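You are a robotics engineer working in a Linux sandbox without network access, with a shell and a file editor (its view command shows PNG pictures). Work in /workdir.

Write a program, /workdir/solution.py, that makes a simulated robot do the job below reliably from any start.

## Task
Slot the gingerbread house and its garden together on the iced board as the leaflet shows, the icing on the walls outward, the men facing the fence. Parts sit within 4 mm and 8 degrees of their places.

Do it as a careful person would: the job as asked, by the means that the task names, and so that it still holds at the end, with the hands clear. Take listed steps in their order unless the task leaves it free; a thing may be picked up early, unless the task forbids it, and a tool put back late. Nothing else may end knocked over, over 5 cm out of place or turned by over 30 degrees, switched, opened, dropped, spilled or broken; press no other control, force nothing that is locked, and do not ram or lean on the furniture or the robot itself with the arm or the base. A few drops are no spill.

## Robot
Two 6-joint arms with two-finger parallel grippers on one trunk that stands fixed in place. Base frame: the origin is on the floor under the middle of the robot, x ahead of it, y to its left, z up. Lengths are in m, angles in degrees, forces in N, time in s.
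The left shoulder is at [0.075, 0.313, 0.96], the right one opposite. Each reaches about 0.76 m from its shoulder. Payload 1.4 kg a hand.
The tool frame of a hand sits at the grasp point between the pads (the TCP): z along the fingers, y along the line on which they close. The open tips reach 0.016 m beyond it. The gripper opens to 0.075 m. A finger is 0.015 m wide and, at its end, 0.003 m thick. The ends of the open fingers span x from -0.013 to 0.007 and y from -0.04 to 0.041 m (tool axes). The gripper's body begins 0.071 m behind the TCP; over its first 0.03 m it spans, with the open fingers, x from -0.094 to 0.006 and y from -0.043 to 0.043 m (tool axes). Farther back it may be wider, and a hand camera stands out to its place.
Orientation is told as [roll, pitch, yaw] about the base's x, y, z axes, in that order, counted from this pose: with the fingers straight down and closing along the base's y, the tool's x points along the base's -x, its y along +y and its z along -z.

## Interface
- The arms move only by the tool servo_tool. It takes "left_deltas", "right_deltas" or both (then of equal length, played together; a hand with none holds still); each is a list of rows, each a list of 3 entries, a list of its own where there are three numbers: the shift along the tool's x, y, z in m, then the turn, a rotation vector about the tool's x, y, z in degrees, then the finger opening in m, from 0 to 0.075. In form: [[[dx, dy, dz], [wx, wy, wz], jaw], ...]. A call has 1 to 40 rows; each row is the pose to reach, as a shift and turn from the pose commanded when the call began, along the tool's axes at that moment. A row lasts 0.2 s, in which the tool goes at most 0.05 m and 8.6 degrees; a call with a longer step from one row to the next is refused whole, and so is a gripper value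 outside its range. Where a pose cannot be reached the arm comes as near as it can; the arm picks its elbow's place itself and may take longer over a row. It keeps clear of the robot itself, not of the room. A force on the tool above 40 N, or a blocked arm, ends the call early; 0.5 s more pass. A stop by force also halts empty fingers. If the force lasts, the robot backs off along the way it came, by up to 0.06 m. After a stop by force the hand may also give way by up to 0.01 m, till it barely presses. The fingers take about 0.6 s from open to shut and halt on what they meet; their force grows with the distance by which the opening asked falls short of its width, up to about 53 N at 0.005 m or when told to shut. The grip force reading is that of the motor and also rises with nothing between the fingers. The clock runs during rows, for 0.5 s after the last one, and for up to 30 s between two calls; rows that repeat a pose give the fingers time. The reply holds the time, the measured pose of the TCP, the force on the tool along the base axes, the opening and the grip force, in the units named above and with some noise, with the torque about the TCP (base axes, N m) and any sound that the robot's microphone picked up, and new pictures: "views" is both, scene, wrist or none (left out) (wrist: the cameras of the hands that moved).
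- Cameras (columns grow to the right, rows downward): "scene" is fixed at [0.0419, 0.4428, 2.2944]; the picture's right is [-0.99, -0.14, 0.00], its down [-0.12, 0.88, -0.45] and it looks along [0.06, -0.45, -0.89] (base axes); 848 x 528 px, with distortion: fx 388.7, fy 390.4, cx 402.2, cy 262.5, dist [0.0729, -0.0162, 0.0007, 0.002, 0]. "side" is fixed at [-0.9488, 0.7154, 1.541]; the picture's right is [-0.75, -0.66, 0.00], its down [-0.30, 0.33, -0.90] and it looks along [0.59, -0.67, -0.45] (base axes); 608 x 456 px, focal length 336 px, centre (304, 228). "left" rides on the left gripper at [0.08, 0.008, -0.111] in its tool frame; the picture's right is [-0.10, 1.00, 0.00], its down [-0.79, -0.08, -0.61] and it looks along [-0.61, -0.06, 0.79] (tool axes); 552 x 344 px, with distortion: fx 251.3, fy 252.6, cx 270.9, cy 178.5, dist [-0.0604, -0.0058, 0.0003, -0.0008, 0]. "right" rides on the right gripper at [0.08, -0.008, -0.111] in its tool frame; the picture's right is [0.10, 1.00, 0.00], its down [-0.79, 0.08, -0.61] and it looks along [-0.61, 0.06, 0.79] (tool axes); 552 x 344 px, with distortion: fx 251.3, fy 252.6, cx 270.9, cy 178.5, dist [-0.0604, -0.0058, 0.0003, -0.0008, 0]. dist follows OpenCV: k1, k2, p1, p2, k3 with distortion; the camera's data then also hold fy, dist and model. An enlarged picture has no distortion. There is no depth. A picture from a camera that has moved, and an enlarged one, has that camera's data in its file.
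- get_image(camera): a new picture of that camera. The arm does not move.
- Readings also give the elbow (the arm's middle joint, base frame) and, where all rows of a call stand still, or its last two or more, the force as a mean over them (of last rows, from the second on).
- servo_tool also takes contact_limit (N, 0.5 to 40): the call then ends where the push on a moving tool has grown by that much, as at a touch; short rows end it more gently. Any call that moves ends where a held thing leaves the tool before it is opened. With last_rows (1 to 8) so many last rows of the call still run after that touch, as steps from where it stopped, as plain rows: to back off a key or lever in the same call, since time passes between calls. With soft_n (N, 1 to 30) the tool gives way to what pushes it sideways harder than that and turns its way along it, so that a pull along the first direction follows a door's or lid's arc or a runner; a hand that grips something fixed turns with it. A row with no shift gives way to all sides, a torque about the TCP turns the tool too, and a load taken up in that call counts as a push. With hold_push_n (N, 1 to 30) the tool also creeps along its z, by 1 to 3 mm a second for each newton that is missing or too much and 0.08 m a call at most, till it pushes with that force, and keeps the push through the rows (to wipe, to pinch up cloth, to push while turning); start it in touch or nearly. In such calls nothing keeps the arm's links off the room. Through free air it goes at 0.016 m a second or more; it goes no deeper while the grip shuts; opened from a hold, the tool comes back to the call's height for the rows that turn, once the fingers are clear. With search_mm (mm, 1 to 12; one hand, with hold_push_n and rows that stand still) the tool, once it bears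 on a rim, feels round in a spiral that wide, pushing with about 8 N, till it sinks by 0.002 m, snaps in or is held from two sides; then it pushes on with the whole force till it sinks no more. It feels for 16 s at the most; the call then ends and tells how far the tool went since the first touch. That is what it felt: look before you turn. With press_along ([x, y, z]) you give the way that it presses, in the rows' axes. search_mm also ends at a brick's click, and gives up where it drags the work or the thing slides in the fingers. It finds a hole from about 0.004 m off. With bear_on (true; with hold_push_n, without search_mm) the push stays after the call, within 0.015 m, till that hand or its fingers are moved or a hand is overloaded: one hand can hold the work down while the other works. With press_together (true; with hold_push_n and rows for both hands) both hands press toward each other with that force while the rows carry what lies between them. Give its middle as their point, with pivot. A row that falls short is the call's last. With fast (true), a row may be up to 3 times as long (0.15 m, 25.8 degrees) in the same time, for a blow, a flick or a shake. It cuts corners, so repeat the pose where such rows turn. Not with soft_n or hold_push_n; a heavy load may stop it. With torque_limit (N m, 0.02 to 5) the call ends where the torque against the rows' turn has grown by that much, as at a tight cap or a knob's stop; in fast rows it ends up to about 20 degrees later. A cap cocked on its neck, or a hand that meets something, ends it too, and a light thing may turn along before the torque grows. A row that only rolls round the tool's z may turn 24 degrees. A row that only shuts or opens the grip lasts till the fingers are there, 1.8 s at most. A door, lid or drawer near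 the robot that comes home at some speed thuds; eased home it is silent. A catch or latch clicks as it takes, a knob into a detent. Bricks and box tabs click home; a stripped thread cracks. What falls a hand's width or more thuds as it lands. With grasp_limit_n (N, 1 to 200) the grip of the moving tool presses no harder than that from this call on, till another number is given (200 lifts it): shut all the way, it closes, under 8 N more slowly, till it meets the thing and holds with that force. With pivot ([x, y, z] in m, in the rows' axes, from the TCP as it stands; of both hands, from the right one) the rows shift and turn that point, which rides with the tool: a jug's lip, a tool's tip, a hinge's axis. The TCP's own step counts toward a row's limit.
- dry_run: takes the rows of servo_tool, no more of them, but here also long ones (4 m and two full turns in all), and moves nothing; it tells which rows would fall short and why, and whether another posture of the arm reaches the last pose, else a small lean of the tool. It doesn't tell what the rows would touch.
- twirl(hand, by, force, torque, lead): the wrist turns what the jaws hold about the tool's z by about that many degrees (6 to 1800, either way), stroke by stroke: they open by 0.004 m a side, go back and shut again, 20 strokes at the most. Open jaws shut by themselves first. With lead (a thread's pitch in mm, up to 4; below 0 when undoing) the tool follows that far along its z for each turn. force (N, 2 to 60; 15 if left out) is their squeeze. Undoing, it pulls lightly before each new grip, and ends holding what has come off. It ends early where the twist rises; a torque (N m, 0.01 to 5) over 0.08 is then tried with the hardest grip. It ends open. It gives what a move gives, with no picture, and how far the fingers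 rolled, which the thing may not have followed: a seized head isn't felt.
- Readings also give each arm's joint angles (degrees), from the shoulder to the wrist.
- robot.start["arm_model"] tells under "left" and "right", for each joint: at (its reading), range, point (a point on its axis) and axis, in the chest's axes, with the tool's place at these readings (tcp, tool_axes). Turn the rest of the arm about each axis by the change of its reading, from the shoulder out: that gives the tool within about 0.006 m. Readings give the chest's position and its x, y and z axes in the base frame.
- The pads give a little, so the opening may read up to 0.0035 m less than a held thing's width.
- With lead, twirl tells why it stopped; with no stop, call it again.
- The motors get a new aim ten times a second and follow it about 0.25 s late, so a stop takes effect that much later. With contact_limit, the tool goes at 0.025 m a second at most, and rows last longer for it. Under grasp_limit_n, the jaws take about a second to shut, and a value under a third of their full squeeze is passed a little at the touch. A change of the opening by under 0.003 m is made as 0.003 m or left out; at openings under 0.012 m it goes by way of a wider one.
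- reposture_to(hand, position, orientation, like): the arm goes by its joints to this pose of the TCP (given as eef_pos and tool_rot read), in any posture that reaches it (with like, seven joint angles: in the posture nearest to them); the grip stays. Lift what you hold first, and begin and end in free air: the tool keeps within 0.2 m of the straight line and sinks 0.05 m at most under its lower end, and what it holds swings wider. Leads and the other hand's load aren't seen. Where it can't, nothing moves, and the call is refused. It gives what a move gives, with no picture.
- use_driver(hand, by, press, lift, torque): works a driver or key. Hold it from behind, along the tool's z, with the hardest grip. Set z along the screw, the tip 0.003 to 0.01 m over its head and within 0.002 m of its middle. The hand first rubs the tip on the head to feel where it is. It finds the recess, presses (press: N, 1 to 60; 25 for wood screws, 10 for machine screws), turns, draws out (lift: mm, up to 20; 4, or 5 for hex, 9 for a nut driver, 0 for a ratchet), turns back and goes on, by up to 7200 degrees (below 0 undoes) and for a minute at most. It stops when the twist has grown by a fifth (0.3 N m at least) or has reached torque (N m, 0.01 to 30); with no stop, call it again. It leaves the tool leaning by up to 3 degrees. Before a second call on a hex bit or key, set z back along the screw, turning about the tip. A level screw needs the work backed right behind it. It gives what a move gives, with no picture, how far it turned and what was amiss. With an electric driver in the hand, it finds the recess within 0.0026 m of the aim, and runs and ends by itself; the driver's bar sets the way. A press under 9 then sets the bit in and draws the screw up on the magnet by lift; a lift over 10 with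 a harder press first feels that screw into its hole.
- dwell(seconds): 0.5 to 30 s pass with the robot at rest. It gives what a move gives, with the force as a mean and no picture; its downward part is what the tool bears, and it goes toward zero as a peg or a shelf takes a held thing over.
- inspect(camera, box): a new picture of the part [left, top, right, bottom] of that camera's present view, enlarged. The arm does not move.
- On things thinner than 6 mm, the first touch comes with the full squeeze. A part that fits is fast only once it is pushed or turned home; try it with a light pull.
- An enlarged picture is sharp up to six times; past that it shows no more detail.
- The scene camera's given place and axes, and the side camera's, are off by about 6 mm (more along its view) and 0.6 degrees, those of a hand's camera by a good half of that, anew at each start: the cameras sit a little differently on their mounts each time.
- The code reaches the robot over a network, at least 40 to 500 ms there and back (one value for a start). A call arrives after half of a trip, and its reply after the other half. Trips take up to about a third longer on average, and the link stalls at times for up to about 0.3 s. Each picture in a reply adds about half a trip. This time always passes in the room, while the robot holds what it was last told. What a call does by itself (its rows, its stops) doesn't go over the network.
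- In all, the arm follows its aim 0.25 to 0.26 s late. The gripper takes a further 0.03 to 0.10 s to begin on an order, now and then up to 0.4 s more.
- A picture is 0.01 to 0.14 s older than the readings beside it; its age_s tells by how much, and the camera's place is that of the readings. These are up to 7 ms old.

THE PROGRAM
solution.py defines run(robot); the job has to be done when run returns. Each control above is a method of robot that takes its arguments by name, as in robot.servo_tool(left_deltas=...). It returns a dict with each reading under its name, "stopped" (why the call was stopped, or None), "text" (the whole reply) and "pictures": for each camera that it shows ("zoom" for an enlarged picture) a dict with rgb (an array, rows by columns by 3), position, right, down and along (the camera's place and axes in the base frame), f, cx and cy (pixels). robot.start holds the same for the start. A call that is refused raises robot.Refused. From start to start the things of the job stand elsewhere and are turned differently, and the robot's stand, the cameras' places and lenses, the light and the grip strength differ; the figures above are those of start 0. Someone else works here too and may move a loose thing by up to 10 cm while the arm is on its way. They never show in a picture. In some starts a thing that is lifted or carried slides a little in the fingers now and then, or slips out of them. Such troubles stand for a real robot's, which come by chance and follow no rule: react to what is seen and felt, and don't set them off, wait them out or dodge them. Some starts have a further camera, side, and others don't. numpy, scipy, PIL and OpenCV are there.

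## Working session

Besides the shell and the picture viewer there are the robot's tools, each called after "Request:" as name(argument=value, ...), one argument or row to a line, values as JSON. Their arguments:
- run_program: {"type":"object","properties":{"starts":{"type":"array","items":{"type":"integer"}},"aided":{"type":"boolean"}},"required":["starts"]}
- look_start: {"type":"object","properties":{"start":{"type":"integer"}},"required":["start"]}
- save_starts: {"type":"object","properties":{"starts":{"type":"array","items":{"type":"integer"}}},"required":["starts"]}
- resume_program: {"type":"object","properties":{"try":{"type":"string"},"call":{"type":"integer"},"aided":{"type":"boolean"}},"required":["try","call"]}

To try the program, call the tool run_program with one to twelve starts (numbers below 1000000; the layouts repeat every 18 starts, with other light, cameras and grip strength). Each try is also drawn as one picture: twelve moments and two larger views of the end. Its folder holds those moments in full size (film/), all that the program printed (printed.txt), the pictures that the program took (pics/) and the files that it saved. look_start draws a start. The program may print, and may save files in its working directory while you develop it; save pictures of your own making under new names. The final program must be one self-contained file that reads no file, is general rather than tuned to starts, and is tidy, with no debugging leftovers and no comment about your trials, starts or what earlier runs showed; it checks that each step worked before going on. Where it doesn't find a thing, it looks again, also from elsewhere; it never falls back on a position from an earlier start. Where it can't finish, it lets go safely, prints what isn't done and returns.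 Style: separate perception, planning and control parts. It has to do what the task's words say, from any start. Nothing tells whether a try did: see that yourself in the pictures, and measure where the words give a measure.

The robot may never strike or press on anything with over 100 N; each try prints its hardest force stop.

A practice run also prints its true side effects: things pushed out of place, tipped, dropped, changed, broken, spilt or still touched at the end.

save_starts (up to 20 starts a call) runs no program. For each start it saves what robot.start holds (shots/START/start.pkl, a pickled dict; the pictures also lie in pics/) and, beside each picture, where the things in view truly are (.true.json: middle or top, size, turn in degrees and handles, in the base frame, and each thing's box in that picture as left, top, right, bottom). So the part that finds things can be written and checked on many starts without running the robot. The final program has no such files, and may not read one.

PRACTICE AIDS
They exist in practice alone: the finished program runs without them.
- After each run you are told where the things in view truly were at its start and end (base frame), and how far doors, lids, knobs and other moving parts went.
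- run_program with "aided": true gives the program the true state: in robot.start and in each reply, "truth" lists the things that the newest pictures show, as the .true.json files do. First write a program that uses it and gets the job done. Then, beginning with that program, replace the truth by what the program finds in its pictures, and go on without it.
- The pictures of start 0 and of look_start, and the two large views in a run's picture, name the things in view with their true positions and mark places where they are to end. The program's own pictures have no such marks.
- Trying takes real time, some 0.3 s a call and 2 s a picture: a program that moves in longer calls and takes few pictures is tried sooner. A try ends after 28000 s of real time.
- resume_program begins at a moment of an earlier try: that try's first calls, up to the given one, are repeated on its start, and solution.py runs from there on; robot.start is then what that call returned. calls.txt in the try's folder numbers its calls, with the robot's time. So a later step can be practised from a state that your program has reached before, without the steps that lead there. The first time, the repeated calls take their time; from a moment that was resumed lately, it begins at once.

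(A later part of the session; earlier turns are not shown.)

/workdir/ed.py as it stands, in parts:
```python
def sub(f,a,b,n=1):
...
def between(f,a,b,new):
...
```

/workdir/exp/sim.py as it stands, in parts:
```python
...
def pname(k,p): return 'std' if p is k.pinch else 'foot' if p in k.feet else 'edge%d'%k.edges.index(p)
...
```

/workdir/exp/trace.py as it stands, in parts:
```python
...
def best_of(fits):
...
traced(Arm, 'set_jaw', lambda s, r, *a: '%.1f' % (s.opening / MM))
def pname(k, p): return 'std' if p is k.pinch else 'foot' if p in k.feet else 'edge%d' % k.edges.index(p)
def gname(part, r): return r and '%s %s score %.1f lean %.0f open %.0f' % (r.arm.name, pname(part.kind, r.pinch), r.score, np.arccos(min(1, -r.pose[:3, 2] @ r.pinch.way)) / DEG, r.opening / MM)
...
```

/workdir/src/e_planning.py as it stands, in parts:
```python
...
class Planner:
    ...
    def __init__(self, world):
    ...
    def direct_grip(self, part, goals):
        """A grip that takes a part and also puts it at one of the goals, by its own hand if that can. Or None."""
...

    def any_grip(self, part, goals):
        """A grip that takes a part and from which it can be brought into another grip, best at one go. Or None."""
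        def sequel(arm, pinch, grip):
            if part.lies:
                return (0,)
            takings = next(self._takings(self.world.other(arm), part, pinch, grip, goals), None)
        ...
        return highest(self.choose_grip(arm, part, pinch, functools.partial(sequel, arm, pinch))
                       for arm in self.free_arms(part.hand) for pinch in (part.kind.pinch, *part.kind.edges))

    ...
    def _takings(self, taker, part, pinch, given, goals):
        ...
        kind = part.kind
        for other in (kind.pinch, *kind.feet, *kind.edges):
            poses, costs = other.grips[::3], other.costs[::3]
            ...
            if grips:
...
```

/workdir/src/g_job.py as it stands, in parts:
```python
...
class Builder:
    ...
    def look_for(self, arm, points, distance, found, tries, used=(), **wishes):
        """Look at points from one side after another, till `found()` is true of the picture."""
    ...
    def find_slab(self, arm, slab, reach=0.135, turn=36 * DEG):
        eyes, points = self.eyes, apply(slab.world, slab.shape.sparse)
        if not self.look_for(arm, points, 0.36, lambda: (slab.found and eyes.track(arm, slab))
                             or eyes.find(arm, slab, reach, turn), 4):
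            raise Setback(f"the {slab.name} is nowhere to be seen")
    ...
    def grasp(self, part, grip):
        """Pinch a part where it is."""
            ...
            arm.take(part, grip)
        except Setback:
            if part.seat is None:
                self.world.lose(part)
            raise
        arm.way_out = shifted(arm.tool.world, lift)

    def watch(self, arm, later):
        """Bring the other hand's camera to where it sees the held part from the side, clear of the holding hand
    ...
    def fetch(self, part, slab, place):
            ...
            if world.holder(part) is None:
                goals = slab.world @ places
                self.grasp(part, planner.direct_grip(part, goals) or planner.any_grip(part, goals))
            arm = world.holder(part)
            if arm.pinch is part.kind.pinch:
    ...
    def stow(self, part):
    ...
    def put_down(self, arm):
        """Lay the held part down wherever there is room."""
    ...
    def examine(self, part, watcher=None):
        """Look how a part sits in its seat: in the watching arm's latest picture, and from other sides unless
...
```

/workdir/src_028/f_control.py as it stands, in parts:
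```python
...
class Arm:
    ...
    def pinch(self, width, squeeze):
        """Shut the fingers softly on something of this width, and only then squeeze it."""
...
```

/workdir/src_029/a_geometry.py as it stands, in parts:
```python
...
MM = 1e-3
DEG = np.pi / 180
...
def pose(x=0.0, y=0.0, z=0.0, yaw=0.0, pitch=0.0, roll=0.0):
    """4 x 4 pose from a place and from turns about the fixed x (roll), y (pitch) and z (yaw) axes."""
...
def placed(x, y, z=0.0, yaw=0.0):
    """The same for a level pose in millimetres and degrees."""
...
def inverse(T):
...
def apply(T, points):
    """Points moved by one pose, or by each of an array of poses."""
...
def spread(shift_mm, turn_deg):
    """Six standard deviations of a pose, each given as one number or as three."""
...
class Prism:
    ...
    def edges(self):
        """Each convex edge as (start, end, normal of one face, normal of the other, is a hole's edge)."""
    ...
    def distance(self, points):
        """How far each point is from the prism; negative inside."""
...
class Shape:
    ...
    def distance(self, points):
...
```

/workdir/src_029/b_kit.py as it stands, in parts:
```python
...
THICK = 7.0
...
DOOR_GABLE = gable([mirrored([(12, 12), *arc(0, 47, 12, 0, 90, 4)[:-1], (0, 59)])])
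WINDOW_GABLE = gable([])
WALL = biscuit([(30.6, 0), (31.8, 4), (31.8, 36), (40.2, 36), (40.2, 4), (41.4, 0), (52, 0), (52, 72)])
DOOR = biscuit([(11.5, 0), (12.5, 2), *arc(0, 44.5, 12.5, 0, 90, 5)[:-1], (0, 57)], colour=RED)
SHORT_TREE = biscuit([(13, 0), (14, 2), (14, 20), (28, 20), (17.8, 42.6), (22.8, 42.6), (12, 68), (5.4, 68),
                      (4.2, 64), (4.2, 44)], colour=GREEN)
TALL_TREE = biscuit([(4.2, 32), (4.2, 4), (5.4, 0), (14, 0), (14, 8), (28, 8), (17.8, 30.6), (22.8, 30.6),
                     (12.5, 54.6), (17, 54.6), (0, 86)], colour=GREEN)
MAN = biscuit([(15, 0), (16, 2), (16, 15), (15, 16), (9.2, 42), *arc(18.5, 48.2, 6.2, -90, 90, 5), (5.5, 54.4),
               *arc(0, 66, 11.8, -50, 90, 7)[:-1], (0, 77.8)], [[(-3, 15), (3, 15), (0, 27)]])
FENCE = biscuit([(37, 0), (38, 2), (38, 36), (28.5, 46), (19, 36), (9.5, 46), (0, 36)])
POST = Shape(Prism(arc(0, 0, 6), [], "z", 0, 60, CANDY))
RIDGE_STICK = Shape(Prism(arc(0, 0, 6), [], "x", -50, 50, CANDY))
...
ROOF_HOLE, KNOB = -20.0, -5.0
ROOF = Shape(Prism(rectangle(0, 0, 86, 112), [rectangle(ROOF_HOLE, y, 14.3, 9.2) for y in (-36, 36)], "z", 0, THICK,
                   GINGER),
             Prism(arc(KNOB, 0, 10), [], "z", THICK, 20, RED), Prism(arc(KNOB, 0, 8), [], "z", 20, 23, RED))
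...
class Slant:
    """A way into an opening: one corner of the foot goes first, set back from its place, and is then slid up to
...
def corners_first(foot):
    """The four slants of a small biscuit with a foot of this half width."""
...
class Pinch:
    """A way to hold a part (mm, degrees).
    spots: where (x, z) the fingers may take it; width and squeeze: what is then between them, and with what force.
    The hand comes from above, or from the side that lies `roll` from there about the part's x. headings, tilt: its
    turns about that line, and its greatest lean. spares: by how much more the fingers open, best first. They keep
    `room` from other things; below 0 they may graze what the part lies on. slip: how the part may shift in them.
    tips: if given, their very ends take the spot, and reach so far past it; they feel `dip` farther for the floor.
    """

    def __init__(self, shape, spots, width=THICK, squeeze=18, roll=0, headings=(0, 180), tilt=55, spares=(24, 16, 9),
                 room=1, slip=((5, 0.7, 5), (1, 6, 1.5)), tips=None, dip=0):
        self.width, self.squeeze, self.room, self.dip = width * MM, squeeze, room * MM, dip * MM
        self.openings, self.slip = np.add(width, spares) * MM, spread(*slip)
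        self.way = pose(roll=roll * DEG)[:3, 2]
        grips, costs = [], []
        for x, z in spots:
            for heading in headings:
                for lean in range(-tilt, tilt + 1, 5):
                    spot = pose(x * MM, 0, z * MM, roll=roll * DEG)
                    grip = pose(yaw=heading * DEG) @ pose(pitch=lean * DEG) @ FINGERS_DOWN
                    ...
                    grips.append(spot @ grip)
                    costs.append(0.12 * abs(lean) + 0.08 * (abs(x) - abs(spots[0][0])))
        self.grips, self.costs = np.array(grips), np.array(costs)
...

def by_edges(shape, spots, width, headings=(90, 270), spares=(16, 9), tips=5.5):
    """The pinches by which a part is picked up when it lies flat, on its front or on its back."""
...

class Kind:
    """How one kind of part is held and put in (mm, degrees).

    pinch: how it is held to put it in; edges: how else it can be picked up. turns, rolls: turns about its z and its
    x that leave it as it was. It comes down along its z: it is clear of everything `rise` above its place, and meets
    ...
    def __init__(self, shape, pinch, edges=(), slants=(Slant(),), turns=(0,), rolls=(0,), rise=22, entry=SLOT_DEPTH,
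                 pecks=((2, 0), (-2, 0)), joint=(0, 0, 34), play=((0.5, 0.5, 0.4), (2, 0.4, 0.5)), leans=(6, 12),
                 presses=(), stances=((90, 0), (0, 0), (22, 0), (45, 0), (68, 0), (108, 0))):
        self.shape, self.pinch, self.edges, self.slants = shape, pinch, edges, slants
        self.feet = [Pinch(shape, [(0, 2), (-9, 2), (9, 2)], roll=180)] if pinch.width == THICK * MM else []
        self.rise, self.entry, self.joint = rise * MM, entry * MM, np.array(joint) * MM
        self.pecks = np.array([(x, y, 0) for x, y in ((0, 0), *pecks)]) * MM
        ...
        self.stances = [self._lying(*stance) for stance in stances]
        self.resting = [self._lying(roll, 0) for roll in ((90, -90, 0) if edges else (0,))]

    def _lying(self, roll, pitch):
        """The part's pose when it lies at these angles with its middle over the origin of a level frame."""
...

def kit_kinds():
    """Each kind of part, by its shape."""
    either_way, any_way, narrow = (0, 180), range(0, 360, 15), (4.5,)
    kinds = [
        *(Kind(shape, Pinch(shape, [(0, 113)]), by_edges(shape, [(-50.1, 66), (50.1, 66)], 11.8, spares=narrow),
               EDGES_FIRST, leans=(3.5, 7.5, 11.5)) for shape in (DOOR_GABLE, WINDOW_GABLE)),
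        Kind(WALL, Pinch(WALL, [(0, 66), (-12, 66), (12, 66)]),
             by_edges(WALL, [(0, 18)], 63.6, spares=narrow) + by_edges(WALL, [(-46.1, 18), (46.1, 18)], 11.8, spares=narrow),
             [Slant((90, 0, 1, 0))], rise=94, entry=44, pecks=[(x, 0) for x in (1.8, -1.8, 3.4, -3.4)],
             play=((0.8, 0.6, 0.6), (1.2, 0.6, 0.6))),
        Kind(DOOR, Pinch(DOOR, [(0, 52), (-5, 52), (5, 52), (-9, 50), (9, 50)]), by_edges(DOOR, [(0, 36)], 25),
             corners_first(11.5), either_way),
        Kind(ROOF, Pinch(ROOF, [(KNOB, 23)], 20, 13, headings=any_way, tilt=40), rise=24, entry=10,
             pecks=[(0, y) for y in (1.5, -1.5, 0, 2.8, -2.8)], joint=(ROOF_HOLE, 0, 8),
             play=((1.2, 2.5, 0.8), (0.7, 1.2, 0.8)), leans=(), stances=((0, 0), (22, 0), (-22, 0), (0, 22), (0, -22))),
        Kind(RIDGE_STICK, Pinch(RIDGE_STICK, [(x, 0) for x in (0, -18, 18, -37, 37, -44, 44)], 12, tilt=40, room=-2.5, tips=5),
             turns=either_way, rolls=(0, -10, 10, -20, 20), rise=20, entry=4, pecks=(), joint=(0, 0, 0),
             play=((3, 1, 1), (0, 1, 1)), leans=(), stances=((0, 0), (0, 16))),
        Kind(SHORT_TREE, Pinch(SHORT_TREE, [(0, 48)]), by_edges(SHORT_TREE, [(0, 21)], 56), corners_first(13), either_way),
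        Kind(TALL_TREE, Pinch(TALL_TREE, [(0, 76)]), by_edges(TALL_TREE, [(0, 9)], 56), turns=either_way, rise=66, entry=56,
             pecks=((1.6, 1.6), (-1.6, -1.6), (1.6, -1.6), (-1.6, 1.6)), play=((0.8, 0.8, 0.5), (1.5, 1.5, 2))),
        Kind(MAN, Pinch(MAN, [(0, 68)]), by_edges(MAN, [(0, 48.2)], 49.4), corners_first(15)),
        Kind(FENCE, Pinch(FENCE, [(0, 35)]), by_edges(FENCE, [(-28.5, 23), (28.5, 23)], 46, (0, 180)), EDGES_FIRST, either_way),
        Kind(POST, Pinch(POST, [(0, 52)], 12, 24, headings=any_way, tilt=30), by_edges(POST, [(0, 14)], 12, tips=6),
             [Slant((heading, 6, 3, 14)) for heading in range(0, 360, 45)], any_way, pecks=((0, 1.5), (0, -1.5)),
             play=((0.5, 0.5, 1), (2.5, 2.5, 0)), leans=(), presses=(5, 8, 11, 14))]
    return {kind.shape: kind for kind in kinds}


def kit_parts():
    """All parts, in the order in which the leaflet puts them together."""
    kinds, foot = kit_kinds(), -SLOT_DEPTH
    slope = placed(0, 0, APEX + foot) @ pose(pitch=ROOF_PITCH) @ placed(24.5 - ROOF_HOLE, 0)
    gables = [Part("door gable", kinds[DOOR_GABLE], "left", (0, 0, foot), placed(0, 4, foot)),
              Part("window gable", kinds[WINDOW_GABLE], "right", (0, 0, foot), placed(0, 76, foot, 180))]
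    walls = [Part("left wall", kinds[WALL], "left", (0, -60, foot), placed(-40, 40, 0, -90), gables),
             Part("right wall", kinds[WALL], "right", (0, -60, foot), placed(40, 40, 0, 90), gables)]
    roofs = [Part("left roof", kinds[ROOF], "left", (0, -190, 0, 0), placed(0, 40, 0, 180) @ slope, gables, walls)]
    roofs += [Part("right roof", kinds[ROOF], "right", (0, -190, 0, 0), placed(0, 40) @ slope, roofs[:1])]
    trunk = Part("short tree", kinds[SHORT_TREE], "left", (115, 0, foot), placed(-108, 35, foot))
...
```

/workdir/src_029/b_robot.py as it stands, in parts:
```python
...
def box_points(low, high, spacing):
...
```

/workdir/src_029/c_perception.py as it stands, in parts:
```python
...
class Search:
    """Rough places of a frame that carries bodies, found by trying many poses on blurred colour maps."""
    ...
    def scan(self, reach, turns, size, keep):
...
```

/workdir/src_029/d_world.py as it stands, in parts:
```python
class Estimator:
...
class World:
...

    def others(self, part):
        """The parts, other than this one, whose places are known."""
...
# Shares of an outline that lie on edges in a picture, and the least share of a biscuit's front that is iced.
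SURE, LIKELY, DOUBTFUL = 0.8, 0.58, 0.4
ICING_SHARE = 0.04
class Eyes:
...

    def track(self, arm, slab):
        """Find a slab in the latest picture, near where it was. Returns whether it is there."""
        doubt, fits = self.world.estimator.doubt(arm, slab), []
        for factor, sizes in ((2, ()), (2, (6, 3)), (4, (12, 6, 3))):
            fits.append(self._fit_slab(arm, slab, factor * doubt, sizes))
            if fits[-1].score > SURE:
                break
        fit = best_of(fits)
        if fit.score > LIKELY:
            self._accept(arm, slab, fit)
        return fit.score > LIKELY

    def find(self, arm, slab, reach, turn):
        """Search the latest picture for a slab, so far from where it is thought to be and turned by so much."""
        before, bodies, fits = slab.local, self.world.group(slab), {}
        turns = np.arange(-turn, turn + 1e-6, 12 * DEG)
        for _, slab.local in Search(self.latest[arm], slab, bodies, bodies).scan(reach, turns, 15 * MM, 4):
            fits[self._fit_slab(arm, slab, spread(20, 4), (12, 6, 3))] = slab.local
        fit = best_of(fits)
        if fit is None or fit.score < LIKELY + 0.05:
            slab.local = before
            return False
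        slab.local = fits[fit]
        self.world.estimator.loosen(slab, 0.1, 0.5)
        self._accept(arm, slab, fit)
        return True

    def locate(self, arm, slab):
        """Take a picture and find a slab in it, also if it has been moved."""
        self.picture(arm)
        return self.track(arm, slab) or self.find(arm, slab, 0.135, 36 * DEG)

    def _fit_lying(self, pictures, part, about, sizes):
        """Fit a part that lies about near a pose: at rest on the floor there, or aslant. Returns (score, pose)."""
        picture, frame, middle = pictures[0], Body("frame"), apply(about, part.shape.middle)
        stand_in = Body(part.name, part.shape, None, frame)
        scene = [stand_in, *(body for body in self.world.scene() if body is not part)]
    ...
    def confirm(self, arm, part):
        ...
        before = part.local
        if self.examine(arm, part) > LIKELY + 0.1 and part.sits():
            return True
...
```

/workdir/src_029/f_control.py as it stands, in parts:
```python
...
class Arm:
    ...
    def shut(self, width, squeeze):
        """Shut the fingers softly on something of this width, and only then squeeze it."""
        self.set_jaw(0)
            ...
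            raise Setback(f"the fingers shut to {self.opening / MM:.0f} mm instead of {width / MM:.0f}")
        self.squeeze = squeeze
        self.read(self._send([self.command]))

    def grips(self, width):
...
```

View /workdir/v/a.png

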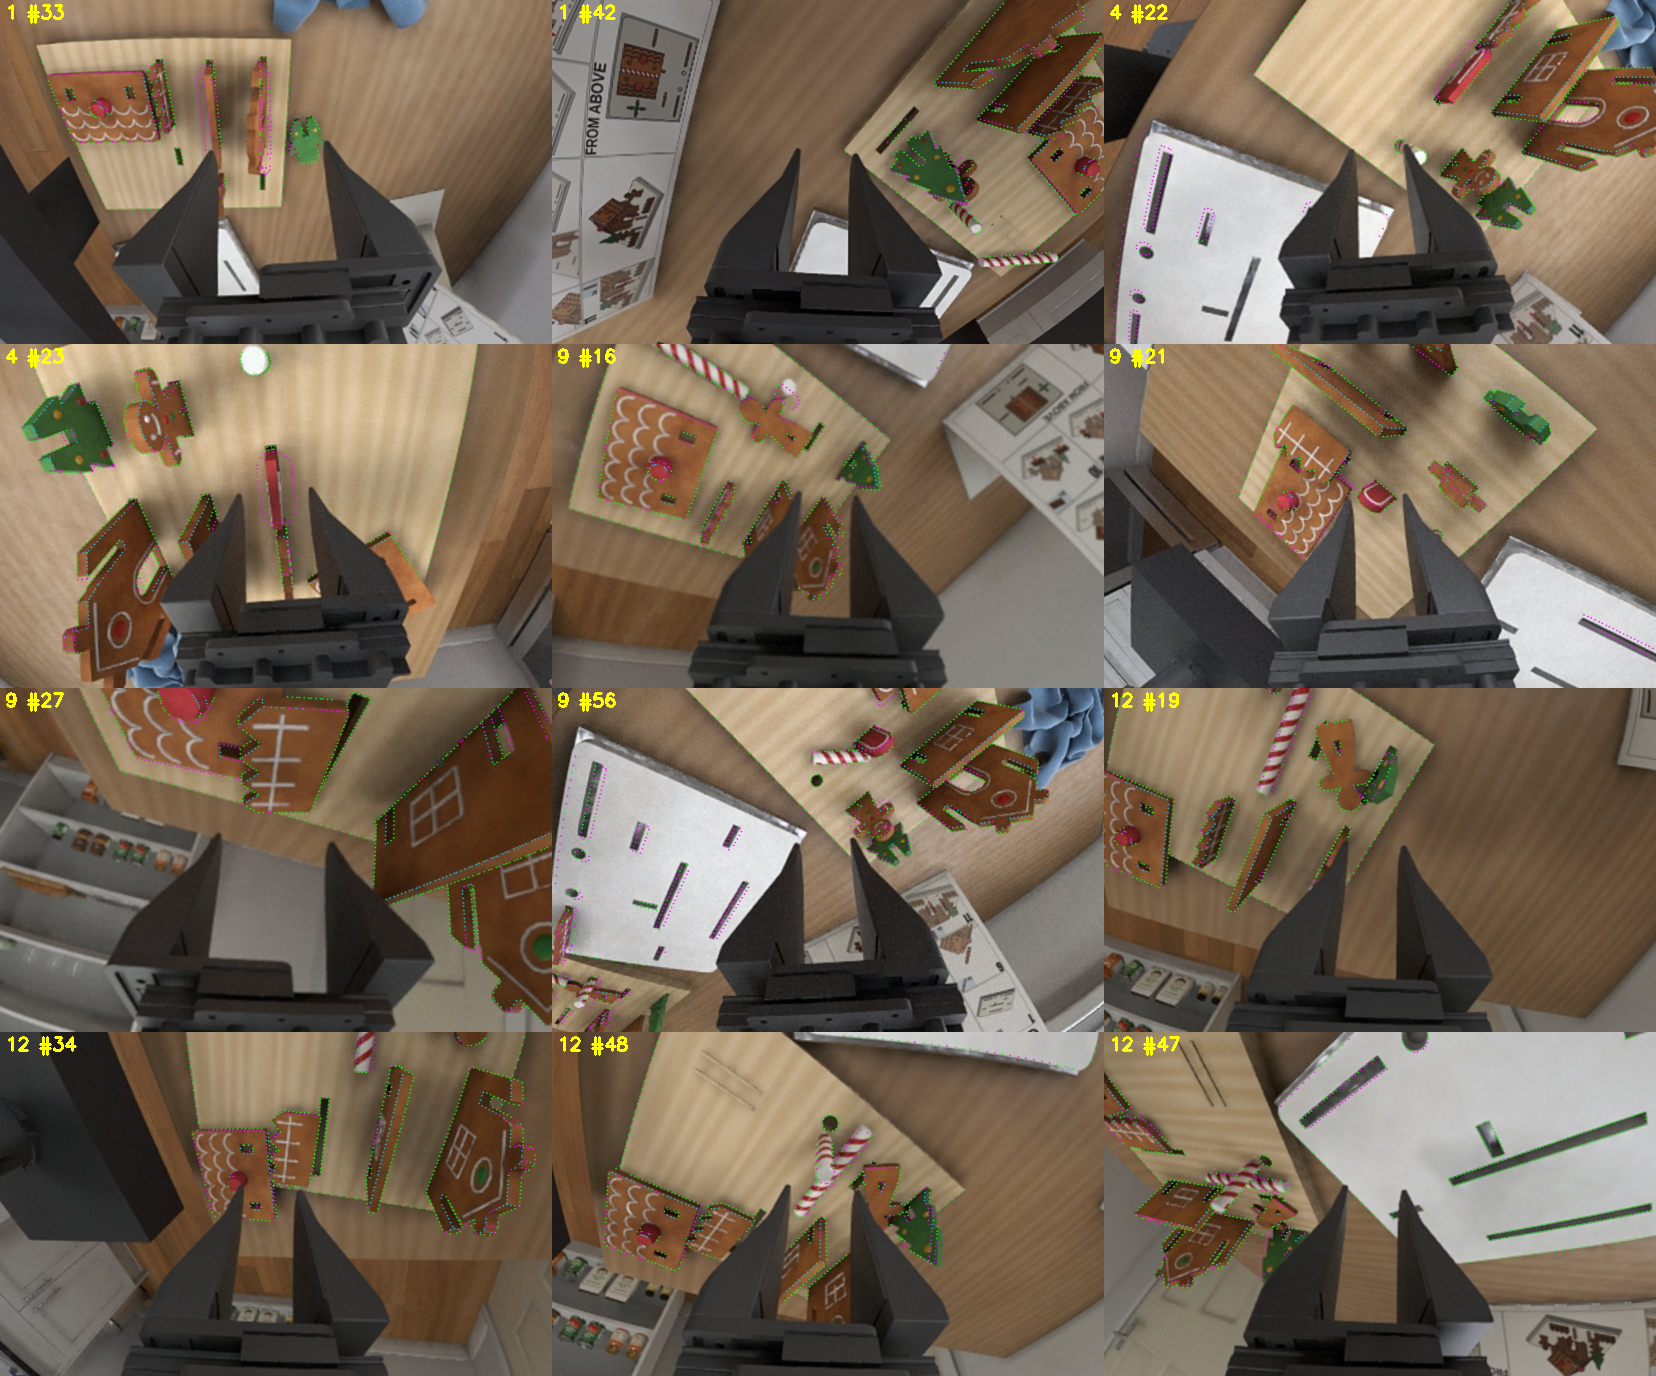

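```bash
cd /workdir
sed -n 60,64p src/b_kit.py; cat ed.py; grep -n "def pose" -A8 src/a_geometry.py; cat exp/simdrop.py; grep -n "def quality" -A14 src/c_perception.py
```

```text
MAN = biscuit([(15, 0), (16, 2), (16, 15), (15, 16), (9.2, 42), *arc(18.5, 48.2, 6.2, -90, 90, 5), (5.5, 54.4),
               *arc(0, 66, 11.8, -50, 90, 7)[:-1], (0, 77.8)], [[(-3, 15), (3, 15), (0, 27)]])
FENCE = biscuit([(37, 0), (38, 2), (38, 36), (28.5, 46), (19, 36), (9.5, 46), (0, 36)])
POST = Shape(Prism(arc(0, 0, 6), [], "z", 0, 60, CANDY))
RIDGE_STICK = Shape(Prism(arc(0, 0, 6), [], "x", -50, 50, CANDY))
def sub(f,a,b,n=1):
    f='/workdir/src/'+f if '/' not in f else f
    s=open(f).read(); assert a in s,(f,a); open(f,'w').write(s.replace(a,b) if n==0 else s.replace(a,b,n))
def between(f,a,b,new):
    f='/workdir/src/'+f if '/' not in f else f
    s=open(f).read(); i=s.index(a); j=s.index(b,i+1) if b else len(s); open(f,'w').write(s[:i]+new+s[j:])
30:def pose(x=0.0, y=0.0, z=0.0, yaw=0.0, pitch=0.0, roll=0.0):
31-    """4 x 4 pose from a place and from turns about the fixed x (roll), y (pitch) and z (yaw) axes."""
32-    T = np.eye(4)
33-    T[:3, :3] = Rotation.from_euler("xyz", [roll, pitch, yaw]).as_matrix()
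34-    T[:3, 3] = x, y, z
35-    return T
36-
37-
38-def placed(x, y, z=0.0, yaw=0.0):
import sys; ARGS=sys.argv[1:]; __name__='x'
exec(open('/workdir/exp/sim.py').read())
for n in map(int,ARGS[0].split(',')):
    B=setup(n,int(ARGS[1])); B.survey(); W=B.world; rnd=np.random.default_rng(n+int(ARGS[1])*50); print('layout',n)
    with __import__('contextlib').redirect_stdout(None):
        for slab in W.slabs[::-1]: B.persist('x',lambda:B.arrange(slab),1)
    for p in W.parts:
        if not p.lies:
            for t in range(300):
                c=apply(W.racks[p.hand].world@p.home,np.zeros(3))+rnd.uniform(-.07,.07,3)*(1+t/100)
                T=pose(*c[:2],W.floor(c),rnd.uniform(0,7))@p.kind.resting[rnd.integers(2)]; pts=apply(T,p.shape.sparse)
                if len({W.floor(q) for q in pts[::5]})==1 and min(o.shape.distance(apply(inverse(o.world),pts)).min() for o in W.others(p))>.003: break
            p.parent,p.local,p.seat=None,T,None; p.hang_on(W.support(c))
            print('%4.0f %4.0f'%tuple(c[:2]*1e3),end='')
            V=1; B.persist(p.name,lambda:B.fit(p),1)
        else: p.parent,p.local,p.seat=W.board,p.goal,p.goal
258:    def quality(self, *bodies):
259-        """The share of the outline of these bodies, or of all, that lies on edges; less if little of it shows."""
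260-        hits, points = sum(self.tallies[body] for body in bodies or self.tallies)
261-        return hits / (points + 5)
262-
263-    def _step(self, tolerance):
264-        strain = np.concatenate([gap(self.expected[node], node.local) for node in self.free])
265-        matrix, vector = np.diag(self.stiffness), -self.stiffness * strain
266-        for contour in self.contours:
267-            if len(contour.points):
268-                misfit, slopes = contour.misfit(), self._slopes(contour)
269-                weights = contour.strength / (1 + (misfit / tolerance) ** 2) ** 2 / (2 * tolerance) ** 2
270-                matrix += slopes.T @ (slopes * weights[:, None])
271-                vector += slopes.T @ (weights * misfit)
272-        self.covariance = np.linalg.inv(matrix)
```

```bash
cd /workdir; python - <<'E'
from ed import *
f='b_kit.py'
sub(f,'''    The hand comes from above, or from the side that lies `roll` from there about the part's x. headings, tilt: its
    turns about that line, and its greatest lean. spares: by how much more the fingers open, best first. They keep
    `room` from other things; below 0 they may graze what the part lies on. slip: how the part may shift in them.
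    tips: if given, their very ends take the spot, and reach so far past it; they feel `dip` farther for the floor.
''','''    side: the roll and pitch from the part's z to the line along which the hand comes. headings, tilt: its turns
    about that line, and its greatest lean. spares: by how much more the fingers open, best first. They keep `room`
    from other things; below 0 they may graze what the part lies on. slip: how the part may shift in them.
    tips: if given, their very ends take the spot, and reach so far past it; they feel `dip` farther for the floor.
''')
sub(f,'''    def __init__(self, shape, spots, width=THICK, squeeze=18, roll=0, headings=(0, 180), tilt=55, spares=(24, 16, 9),
                 room=1, slip=((5, 0.7, 5), (1, 6, 1.5)), tips=None, dip=0):''','''    def __init__(self, shape, spots, width=THICK, squeeze=18, side=(0, 0), headings=(0, 180), tilt=55,
                 spares=(24, 16, 9), room=1, slip=((5, 0.7, 5), (1, 6, 1.5)), tips=None, dip=0):''')
sub(f,'''        self.way = pose(roll=roll * DEG)[:3, 2]
        grips, costs = [], []
''','''        frame, grips, costs = pose(roll=side[0] * DEG, pitch=side[1] * DEG), [], []
        self.way = frame[:3, 2]
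''')
sub(f,"spot = pose(x * MM, 0, z * MM, roll=roll * DEG)","spot = placed(x, 0, z) @ frame")
sub(f,"costs.append(0.12 * abs(lean) + 0.08 * (abs(x) - abs(spots[0][0])))","costs.append(0.12 * abs(lean) + 0.08 * max(abs(x) - abs(spots[0][0]), 0))")
between(f,'def by_edges','class Kind:','''def by_edges(shape, width, *spots, across=0, spares=(16, 9), tips=5.5):
    """The pinches by which a part is picked up when it lies flat, on its front or on its back."""
    return [Pinch(shape, spots, width, 14, (roll, across), (90, 270), 40, spares, -3, ((4, 1.5, 4), (6, 8, 4)), tips, 1.5)
            for roll in (90, -90)]


def by_faces(shape):
    """The pinches of a biscuit by its faces from all round it, beginning at its foot."""
    inside = box_points(*shape.box * [1, 0, 1], 1.5 * MM)
    inside, pinches = inside[shape.distance(inside) < -0.0033] / MM, []
    for pitch in (180, 135, -135, 90, -90, 45, -45):
        depth = inside @ pose(pitch=pitch * DEG)[:3, 2]
        rim = inside[depth > depth.max() - 1][:, ::2]
        shares = np.array([0.5, 0.15, 0.85] if np.ptp(rim, axis=0).max() > 16 else [0.5])
        pinches.append(Pinch(shape, rim[(shares * len(rim)).astype(int)], side=(0, pitch), tilt=45))
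    return pinches


''')
sub(f,"    pinch: how it is held to put it in; edges: how else it can be picked up. turns","    pinch: how it is held to put it in; edges: how it is picked up if it lies flat. turns")
sub(f,"stances=((90, 0), (0, 0), (22, 0), (45, 0), (68, 0), (108, 0))):","stances=((90, 0), (0, 0), (22, 0), (45, 0), (68, 0), (108, 0), (0, 90))):")
sub(f,'''        self.shape, self.pinch, self.edges, self.slants = shape, pinch, edges, slants
        self.feet = [Pinch(shape, [(0, 2), (-9, 2), (9, 2)], roll=180)] if pinch.width == THICK * MM else []
''','''        self.shape, self.pinch, self.slants = shape, pinch, slants
        self.pinches = [pinch, *(by_faces(shape) if pinch.width == THICK * MM else ()), *edges]
''')
sub(f,"self.resting = [self._lying(roll, 0) for roll in ((90, -90, 0) if edges else (0,))]","self.resting = [self._lying(*each) for each in ((0, 0), (90, 0), (-90, 0), (0, 90), (0, -90))[:5 if edges else 1]]")
between(f,'def kit_kinds','def kit_parts','''def kit_kinds():
    """Each kind of part, by its shape."""
    either_way, any_way, narrow = (0, 180), range(0, 360, 15), (4.5,)
    kinds = [
        *(Kind(shape, Pinch(shape, [(0, 113)]), by_edges(shape, 11.8, (-50.1, 66), (50.1, 66), spares=narrow),
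               EDGES_FIRST, leans=(3.5, 7.5, 11.5)) for shape in (DOOR_GABLE, WINDOW_GABLE)),
        Kind(WALL, Pinch(WALL, [(0, 66), (-12, 66), (12, 66)]),
             by_edges(WALL, 63.6, (0, 18), spares=narrow) + by_edges(WALL, 11.8, (-46.1, 18), (46.1, 18), spares=narrow),
             [Slant((90, 0, 1, 0))], rise=94, entry=44, pecks=[(x, 0) for x in (1.8, -1.8, 3.4, -3.4)],
             play=((0.8, 0.6, 0.6), (1.2, 0.6, 0.6))),
        Kind(DOOR, Pinch(DOOR, [(0, 52), (-5, 52), (5, 52), (-9, 50), (9, 50)]),
             by_edges(DOOR, 25, (0, 36), (0, 12)) + by_edges(DOOR, 57, (0, 28.5), across=90),
             corners_first(11.5), either_way),
        Kind(ROOF, Pinch(ROOF, [(KNOB, 23)], 20, 13, headings=any_way, tilt=40), rise=24, entry=10,
             pecks=[(0, y) for y in (1.5, -1.5, 0, 2.8, -2.8)], joint=(ROOF_HOLE, 0, 8),
             play=((1.2, 2.5, 0.8), (0.7, 1.2, 0.8)), leans=(), stances=((0, 0), (22, 0), (-22, 0), (0, 22), (0, -22))),
        Kind(RIDGE_STICK,
             Pinch(RIDGE_STICK, [(x, 0) for x in (0, -18, 18, -37, 37, -44, 44)], 12, tilt=40, room=-2.5, tips=5),
             turns=either_way, rolls=(0, -10, 10, -20, 20), rise=20, entry=4, pecks=(), joint=(0, 0, 0),
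             play=((3, 1, 1), (0, 1, 1)), leans=(), stances=((0, 0), (0, 16))),
        Kind(SHORT_TREE, Pinch(SHORT_TREE, [(0, 48)]),
             by_edges(SHORT_TREE, 56, (0, 21)) + by_edges(SHORT_TREE, 28, (0, 8)) + by_edges(SHORT_TREE, 45.6, (0, 43)),
             corners_first(13), either_way),
        Kind(TALL_TREE, Pinch(TALL_TREE, [(0, 76)]),
             by_edges(TALL_TREE, 56, (0, 9)) + by_edges(TALL_TREE, 45.6, (0, 31)) + by_edges(TALL_TREE, 34, (0, 55)),
             turns=either_way, rise=66, entry=56, pecks=((1.6, 1.6), (-1.6, -1.6), (1.6, -1.6), (-1.6, 1.6)),
             play=((0.8, 0.8, 0.5), (1.5, 1.5, 2))),
        Kind(MAN, Pinch(MAN, [(0, 68)]),
             by_edges(MAN, 49.4, (0, 48.2)) + by_edges(MAN, 32, (0, 9)) + by_edges(MAN, 23.6, (0, 66)), corners_first(15)),
        Kind(FENCE, Pinch(FENCE, [(0, 35)]),
             by_edges(FENCE, 46, (-9.5, 23), (9.5, 23), (-28.5, 23), (28.5, 23), across=90), EDGES_FIRST, either_way),
        Kind(POST, Pinch(POST, [(0, 52)], 12, 24, headings=any_way, tilt=30),
             by_edges(POST, 12, (0, 14), (0, 30), (0, 46), tips=6),
             [Slant((heading, 6, 3, 14)) for heading in range(0, 360, 45)], any_way, pecks=((0, 1.5), (0, -1.5)),
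             play=((0.5, 0.5, 1), (2.5, 2.5, 0)), leans=(), presses=(5, 8, 11, 14))]
    return {kind.shape: kind for kind in kinds}


''')
f='e_planning.py'
sub(f,"for pinch in (part.kind.pinch, *part.kind.edges))","for pinch in part.kind.pinches)")
sub(f,"for other in (kind.pinch, *kind.feet, *kind.edges):","for other in kind.pinches:")
f='f_control.py'
sub(f,'''        self.squeeze = squeeze
        self.read(self._send([self.command]))
''','''        for self.squeeze in np.linspace(TOUCH_FORCE, squeeze, 4)[1:].tolist():
            self.read(self._send([self.command]))
''')
sub(f,"and only then squeeze it.","and only then squeeze it, step by step.")
f='d_world.py'
between(f,'    def track(self','    def _fit_lying','''    def track(self, arm, slab):
        """Find a slab in the latest picture: near where it was, or else where it may have been moved to.
        Returns whether it is there."""
        doubt, fits = self.world.estimator.doubt(arm, slab), []
        for factor, sizes in ((2, ()), (2, (6, 3)), (4, (12, 6, 3))):
            fits.append(self._fit_slab(arm, slab, factor * doubt, sizes))
            if fits[-1].score > SURE:
                break
        fit = best_of(fits)
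        if fit.score < SURE and self.find(arm, slab, 0.135, 36 * DEG, fit.score + 0.1):
            return True
        if fit.score > LIKELY:
            self._accept(arm, slab, fit)
        return fit.score > LIKELY

    def find(self, arm, slab, reach, turn, least=0.0):
        """Search the latest picture for a slab, so far from where it is thought to be and turned by so much."""
        before, bodies, fits = slab.local, self.world.group(slab), {}
        turns = np.arange(-turn, turn + 1e-6, 12 * DEG)
        for _, slab.local in Search(self.latest[arm], slab, bodies, bodies).scan(reach, turns, 15 * MM, 6):
            if len(fits) < 4 or best_of(fits).score < SURE:
                fits[self._fit_slab(arm, slab, spread(20, 4), (12, 6, 3))] = slab.local
        fit = best_of(fits)
        if fit is None or fit.score < max(least, CLEAR):
            slab.local = before
            return False
        slab.local = fits[fit]
        self.world.estimator.loosen(slab, 0.1, 0.5)
        self._accept(arm, slab, fit)
        return True

    def locate(self, arm, slab):
        self.picture(arm)
        return self.track(arm, slab)

''')
sub(f,"SURE, LIKELY, DOUBTFUL = 0.8, 0.58, 0.4","SURE, CLEAR, LIKELY, DOUBTFUL = 0.8, 0.73, 0.58, 0.4")
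sub(f,"self.examine(arm, part) > LIKELY + 0.1 and","self.examine(arm, part) > CLEAR and")
sub(f,'''    def others(self, part):''','''    def neighbour(self, part):
        """The nearest part that is within a hand's width of this one and that nothing lies on, or None."""
        points = apply(part.world, part.shape.sparse)
        gaps = {other: other.shape.distance(apply(inverse(other.world), points)).min()
                for other in self.others(part) if not self.upon(other)}
        return min((other for other in gaps if gaps[other] < 0.05), key=gaps.get, default=None)

    def others(self, part):''')
f='g_job.py'
sub(f,'''        if not self.look_for(arm, points, 0.36, lambda: (slab.found and eyes.track(arm, slab))
                             or eyes.find(arm, slab, reach, turn), 4):''','''        if not self.look_for(arm, points, 0.36,
                             lambda: slab.found and eyes.track(arm, slab) or eyes.find(arm, slab, reach, turn), 4):''')
sub(f,'''        except Setback:
            if part.seat is None:
                self.world.lose(part)
            raise''','''        except Setback:
            if not part.fitted:
                self.world.lose(part)
            raise''')
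sub(f,'''    def watch(self, arm, later):''','''    def pick_up(self, part, goals):
        """Take a part in the best grip for the goals. If there is none, make room for the fingers and try later."""
        world, planner = self.world, self.planner
        grip = planner.direct_grip(part, goals) or planner.any_grip(part, goals)
        if grip is None and part.seat is None:
            other = world.neighbour(part)
            if other is not None and other.fitted:
                self.stow(other)
            elif other is not None:
                self.grasp(other, planner.any_grip(other))
                self.put_down(world.holder(other))
                self.find(other)
            world.lose(part)
        self.grasp(part, grip)

    def watch(self, arm, later):''')
sub(f,'''                goals = slab.world @ places
                self.grasp(part, planner.direct_grip(part, goals) or planner.any_grip(part, goals))
''','''                self.pick_up(part, slab.world @ places)
''')
f='e_planning.py'
sub(f,'''    def any_grip(self, part, goals):
        """A grip that takes a part and from which it can be brought into another grip, best at one go. Or None."""
        def sequel(arm, pinch, grip):
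            if part.lies:
                return (0,)''','''    def any_grip(self, part, goals=None):
        """A grip that takes a part, or None. With goals, one from which it can be brought into a grip for them."""
        def sequel(arm, pinch, grip):
            if part.lies or goals is None:
                return (0,)''')
sub('/workdir/exp/trace.py',"def pname(k, p): return 'std' if p is k.pinch else 'foot' if p in k.feet else 'edge%d' % k.edges.index(p)","def pname(k, p): return 'std' if p is k.pinch else ('edge%d' if p.dip else 'face%d') % k.pinches.index(p)")
E
grep -n "feet\|\.edges" exp/*.py src/*.py; cat exp/sim.py
```

```text
exp/sim.py:49:def pname(k,p): return 'std' if p is k.pinch else 'foot' if p in k.feet else 'edge%d'%k.edges.index(p)
src/a_geometry.py:190:            for start, end, first, second, in_hole in prism.edges():
"offline planning harness: perfect perception, exact motion"
import sys,os; sys.path.insert(0,'/workdir'); os.chdir('/workdir')
from lib import *
import time
np.set_printoptions(precision=1,suppress=True,linewidth=200)
def layout(n):
    T={}
    for f in glob.glob(f'shots/{n}/pics/*.true.json'):
        d=json.load(open(f)); d=d if isinstance(d,list) else d.get('things',d)
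        for t in d: T[(t['name'],tuple(t['centre']))]=t
    return lambda nm:[t for (k,_),t in sorted(T.items(),key=lambda kv:-kv[0][1][1]) if k==nm]
V=int(os.environ.get('V',0)); S={}
def note(k,v,f=min): S['cur'][k]=f(S['cur'].get(k,v),v)
def follow(self,path):
    P=S['B'].planner; pts=P.hand_points(self); T=tool_pose(self.side,np.array(path))
    skip=[self.tool,self.load]+([] if S['travel'] else S['B'].world.slabs+[p for p in S['B'].world.parts if p is S.get('part') or self.load is not None])
    r=P.room(apply(T,pts),skip).min()*1e3
    if S['travel']: note('room',r)
    note('marg',joint_margin(np.array(path)-self.offsets).min()); S['rows']+=len(path)+3
    self.motors=path[-1]-self.offsets; self.opening=self.jaw if self.jaw else self.opening; self.reckon(); return np.zeros(6)
Arm.follow=follow
def set_jaw(self,o,s=0): self.jaw=min(o,WIDE_OPEN); self.opening=self.jaw
Arm.set_jaw=set_jaw
def shut(self,w,s=0): self.jaw=0; self.opening=w
Arm.shut=shut
_line=Arm.line
def line(self,*g,**k):
    r=_line(self,*g,**k); note('miss',np.linalg.norm(gap(g[-1],self.tool.world)[:3])*1e3,max); return r
Arm.line=line
def work_home(self): self.arm.line(self.tool(0)); return True
Seating.work_home=work_home
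_move=Builder.move
def move(self,arm,j):
    arm.back_out(); S['travel']=True
    try: _move(self,arm,j)
    finally: S['travel']=False
Builder.move=move
for nm in('locate','align','track','refit_held','confirm'): setattr(Eyes,nm,lambda *a,**k:True)
Eyes.picture=lambda s,arm:s.latest[arm]
Arm.rest=Eyes.examine=Eyes.refit_seated=Eyes.refit_loose=lambda *a,**k:True
_g=Builder.grasp
def grasp(self,part,r):
    S['part']=part
    if r:
        k=part.kind; c=S['cur']; c['score']=r.score; c['lean']=np.arccos(min(1,-r.pose[:3,2]@r.pinch.way))/DEG; c['open']=r.opening/MM
        if r.arm.name!=part.hand or r.pinch is not k.pinch: c.setdefault('h',[]).append(r.arm.name[0]+':'+pname(k,r.pinch))
    return _g(self,part,r)
Builder.grasp=grasp
def pname(k,p): return 'std' if p is k.pinch else 'foot' if p in k.feet else 'edge%d'%k.edges.index(p)
_cm=Planner.choose_meeting
def cm(self,g,t,goals):
    t0=time.process_time(); T,r=_cm(self,g,t,goals)
    S['cur'].setdefault('h',[]).append('>%s:%s m%.0f/%.0f e%.0f %.0fs'%(t.name[0],pname(g.load.kind,r.pinch),g.margin(g.solve(T@inverse(g.held))),t.margin(t.solve(T@r.pose)),1e3*self._between_hands(inverse(g.held),g.pinch,r.pose,r.pinch),time.process_time()-t0)); return T,r
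Planner.choose_meeting=cm
_wd=Planner.widest
_lg=Builder.let_go
def lg(self,st,goal):
    _lg(self,st,goal); S['cur']['rel']=st.arm.jaw/MM
Builder.let_go=lg
_ch=Planner.choose_handle
def ch(self,slab,st):
    r=_ch(self,slab,st); S['cur'].setdefault('h',[]).append('%s(%.0f,%.0f)t%.0f %d/%d'%(r[0].name[0],*r[1][:2,3]*1e3,np.arcsin(r[1][2,0])/DEG,r[4],len(st))); return r
Planner.choose_handle=ch
_cs=Planner.choose_slant
def cs(self,st,att):
    r=_cs(self,st,att); S['cur']['slants']=len({id(_cs(self,st,k)) for k in range(8)}); T=st.slanted(r,st.part.kind.entry)
    S['cur']['smarg']=st.arm.margin(st.arm.solve(T)); S['cur']['sroom']=self.room(apply(T,self.hand_points(st.arm)),[st.part,st.slab,*self.hands,*st.part.rests_on]).min()*1e3; return r
Planner.choose_slant=cs
_w=Builder.watch
def watch(self,arm,later):
    w=_w(self,arm,later); part=arm.load
    if w is None: S['cur']['NOWATCH']=1; return w
    eye=w.camera.world[:3,3]; pts=apply(part.world,part.shape.sparse); lens=self.eyes.latest[w]
    S['cur']['face']=abs(unit(pts.mean(0)-eye)@arm.tool.world[:3,1])*100
    sc=[b for b in self.world.scene() if b is not part and b is not w.tool]
    S['cur']['vis']=(lens.shows(lens.project(pts))&~hidden(eye,pts,sc)).mean()*100
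    return w
Builder.watch=watch
_rt=Planner.route
def rt(self,arm,goal):
    try: return _rt(self,arm,goal)
    except Setback:
        import traceback; print('ROUTE',arm.name,arm.joints/DEG,goal/DEG,[f.name for f in traceback.extract_stack()[-6:-2]]); raise
Planner.route=rt
_p=Builder.persist
def persist(self,what,step,tries):
    old=S['cur']; S['cur']=c={}; t=time.process_time(); r=_p(self,what,step,1); S['cur']=old
    bad=not r or c.get('room',9)<3 or c.get('marg',9)<2.9 or c.get('miss',0)>2 or 'NOWATCH' in c or c.get('vis',99)<40 or c.get('score',9)<3 or c.get('smarg',9)<3 or c.get('sroom',9)<1
    if c and(V or bad or 'h' in c): print('  %-13s'%what,'' if r else 'FAILED',' '.join('%s %s'%(k,v if k=='h' else '%.0f'%v) for k,v in c.items()),'%.0fs'%(time.process_time()-t))
    if not r:
        for p in self.world.parts:
            if p.name==what: p.parent,p.local,p.seat=self.world.board,p.goal,p.goal; p.found=True; [setattr(a,'load',None) for a in self.arms.values()]
    return True
Builder.persist=persist
STICKS={2:(.213,-.066,50),3:(.27,-.05,100),5:(.28,-.05,80),7:(.29,-.05,120),8:(.37,0,90),16:(.28,.05,70),17:(.34,-.05,100)}
def setup(n,seed):
    class R: start=pickle.load(open(f'shots/{n}/start.pkl','rb'))
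    B=S['B']=Builder(R()); W=B.world; g=layout(n); rnd=np.random.default_rng(seed*100+n); S.update(cur={},travel=False,rows=0)
    def survey():
        for arm in B.arms.values():
            arm.offsets=rnd.normal(0,2.5*DEG,6)*(seed>0); arm.reckon(); p=B.eyes.latest[arm]=Picture(R.start['pictures'][arm.name],arm.camera); p.block(arm.tool,0.075)
        for slab,nm in zip(W.slabs,('iced cake board','door gable','window gable')):
            t=g(nm)[0]; slab.local=pose(*t['centre'][:2],W.table+slab.height,t['yaw']*DEG)
            for b in W.group(slab): b.found=True
        for p,t in zip(W.parts[5:7],g('gingerbread roof')):
            p.local=pose(*t['centre'][:2],t['centre'][2]-.0115,t['yaw']*DEG,t['tilt']*DEG); p.found=True; p.hang_on(W.support(p.world[:3,3]))
        p=W.parts[7]; p.found=True
        if n in STICKS: p.local=pose(*STICKS[n][:2],W.table+.006,STICKS[n][2]*DEG)
        else: p.parent=W.racks['right']; p.local=placed(-111.5,-179,8,126) if n==13 else p.home if n not in(4,6,12) else placed(-60,-87,6,10)
        W.note_extent()
    B.survey=survey; B.first_look=lambda:None; return B
if __name__=='__main__':
    seed=int(sys.argv[2]) if len(sys.argv)>2 else 0
    for n in (range(18) if sys.argv[1]=='all' else map(int,sys.argv[1].split(','))):
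        print('layout',n,flush=True); B=setup(n,seed); B.build(); B.tidy_up()
```

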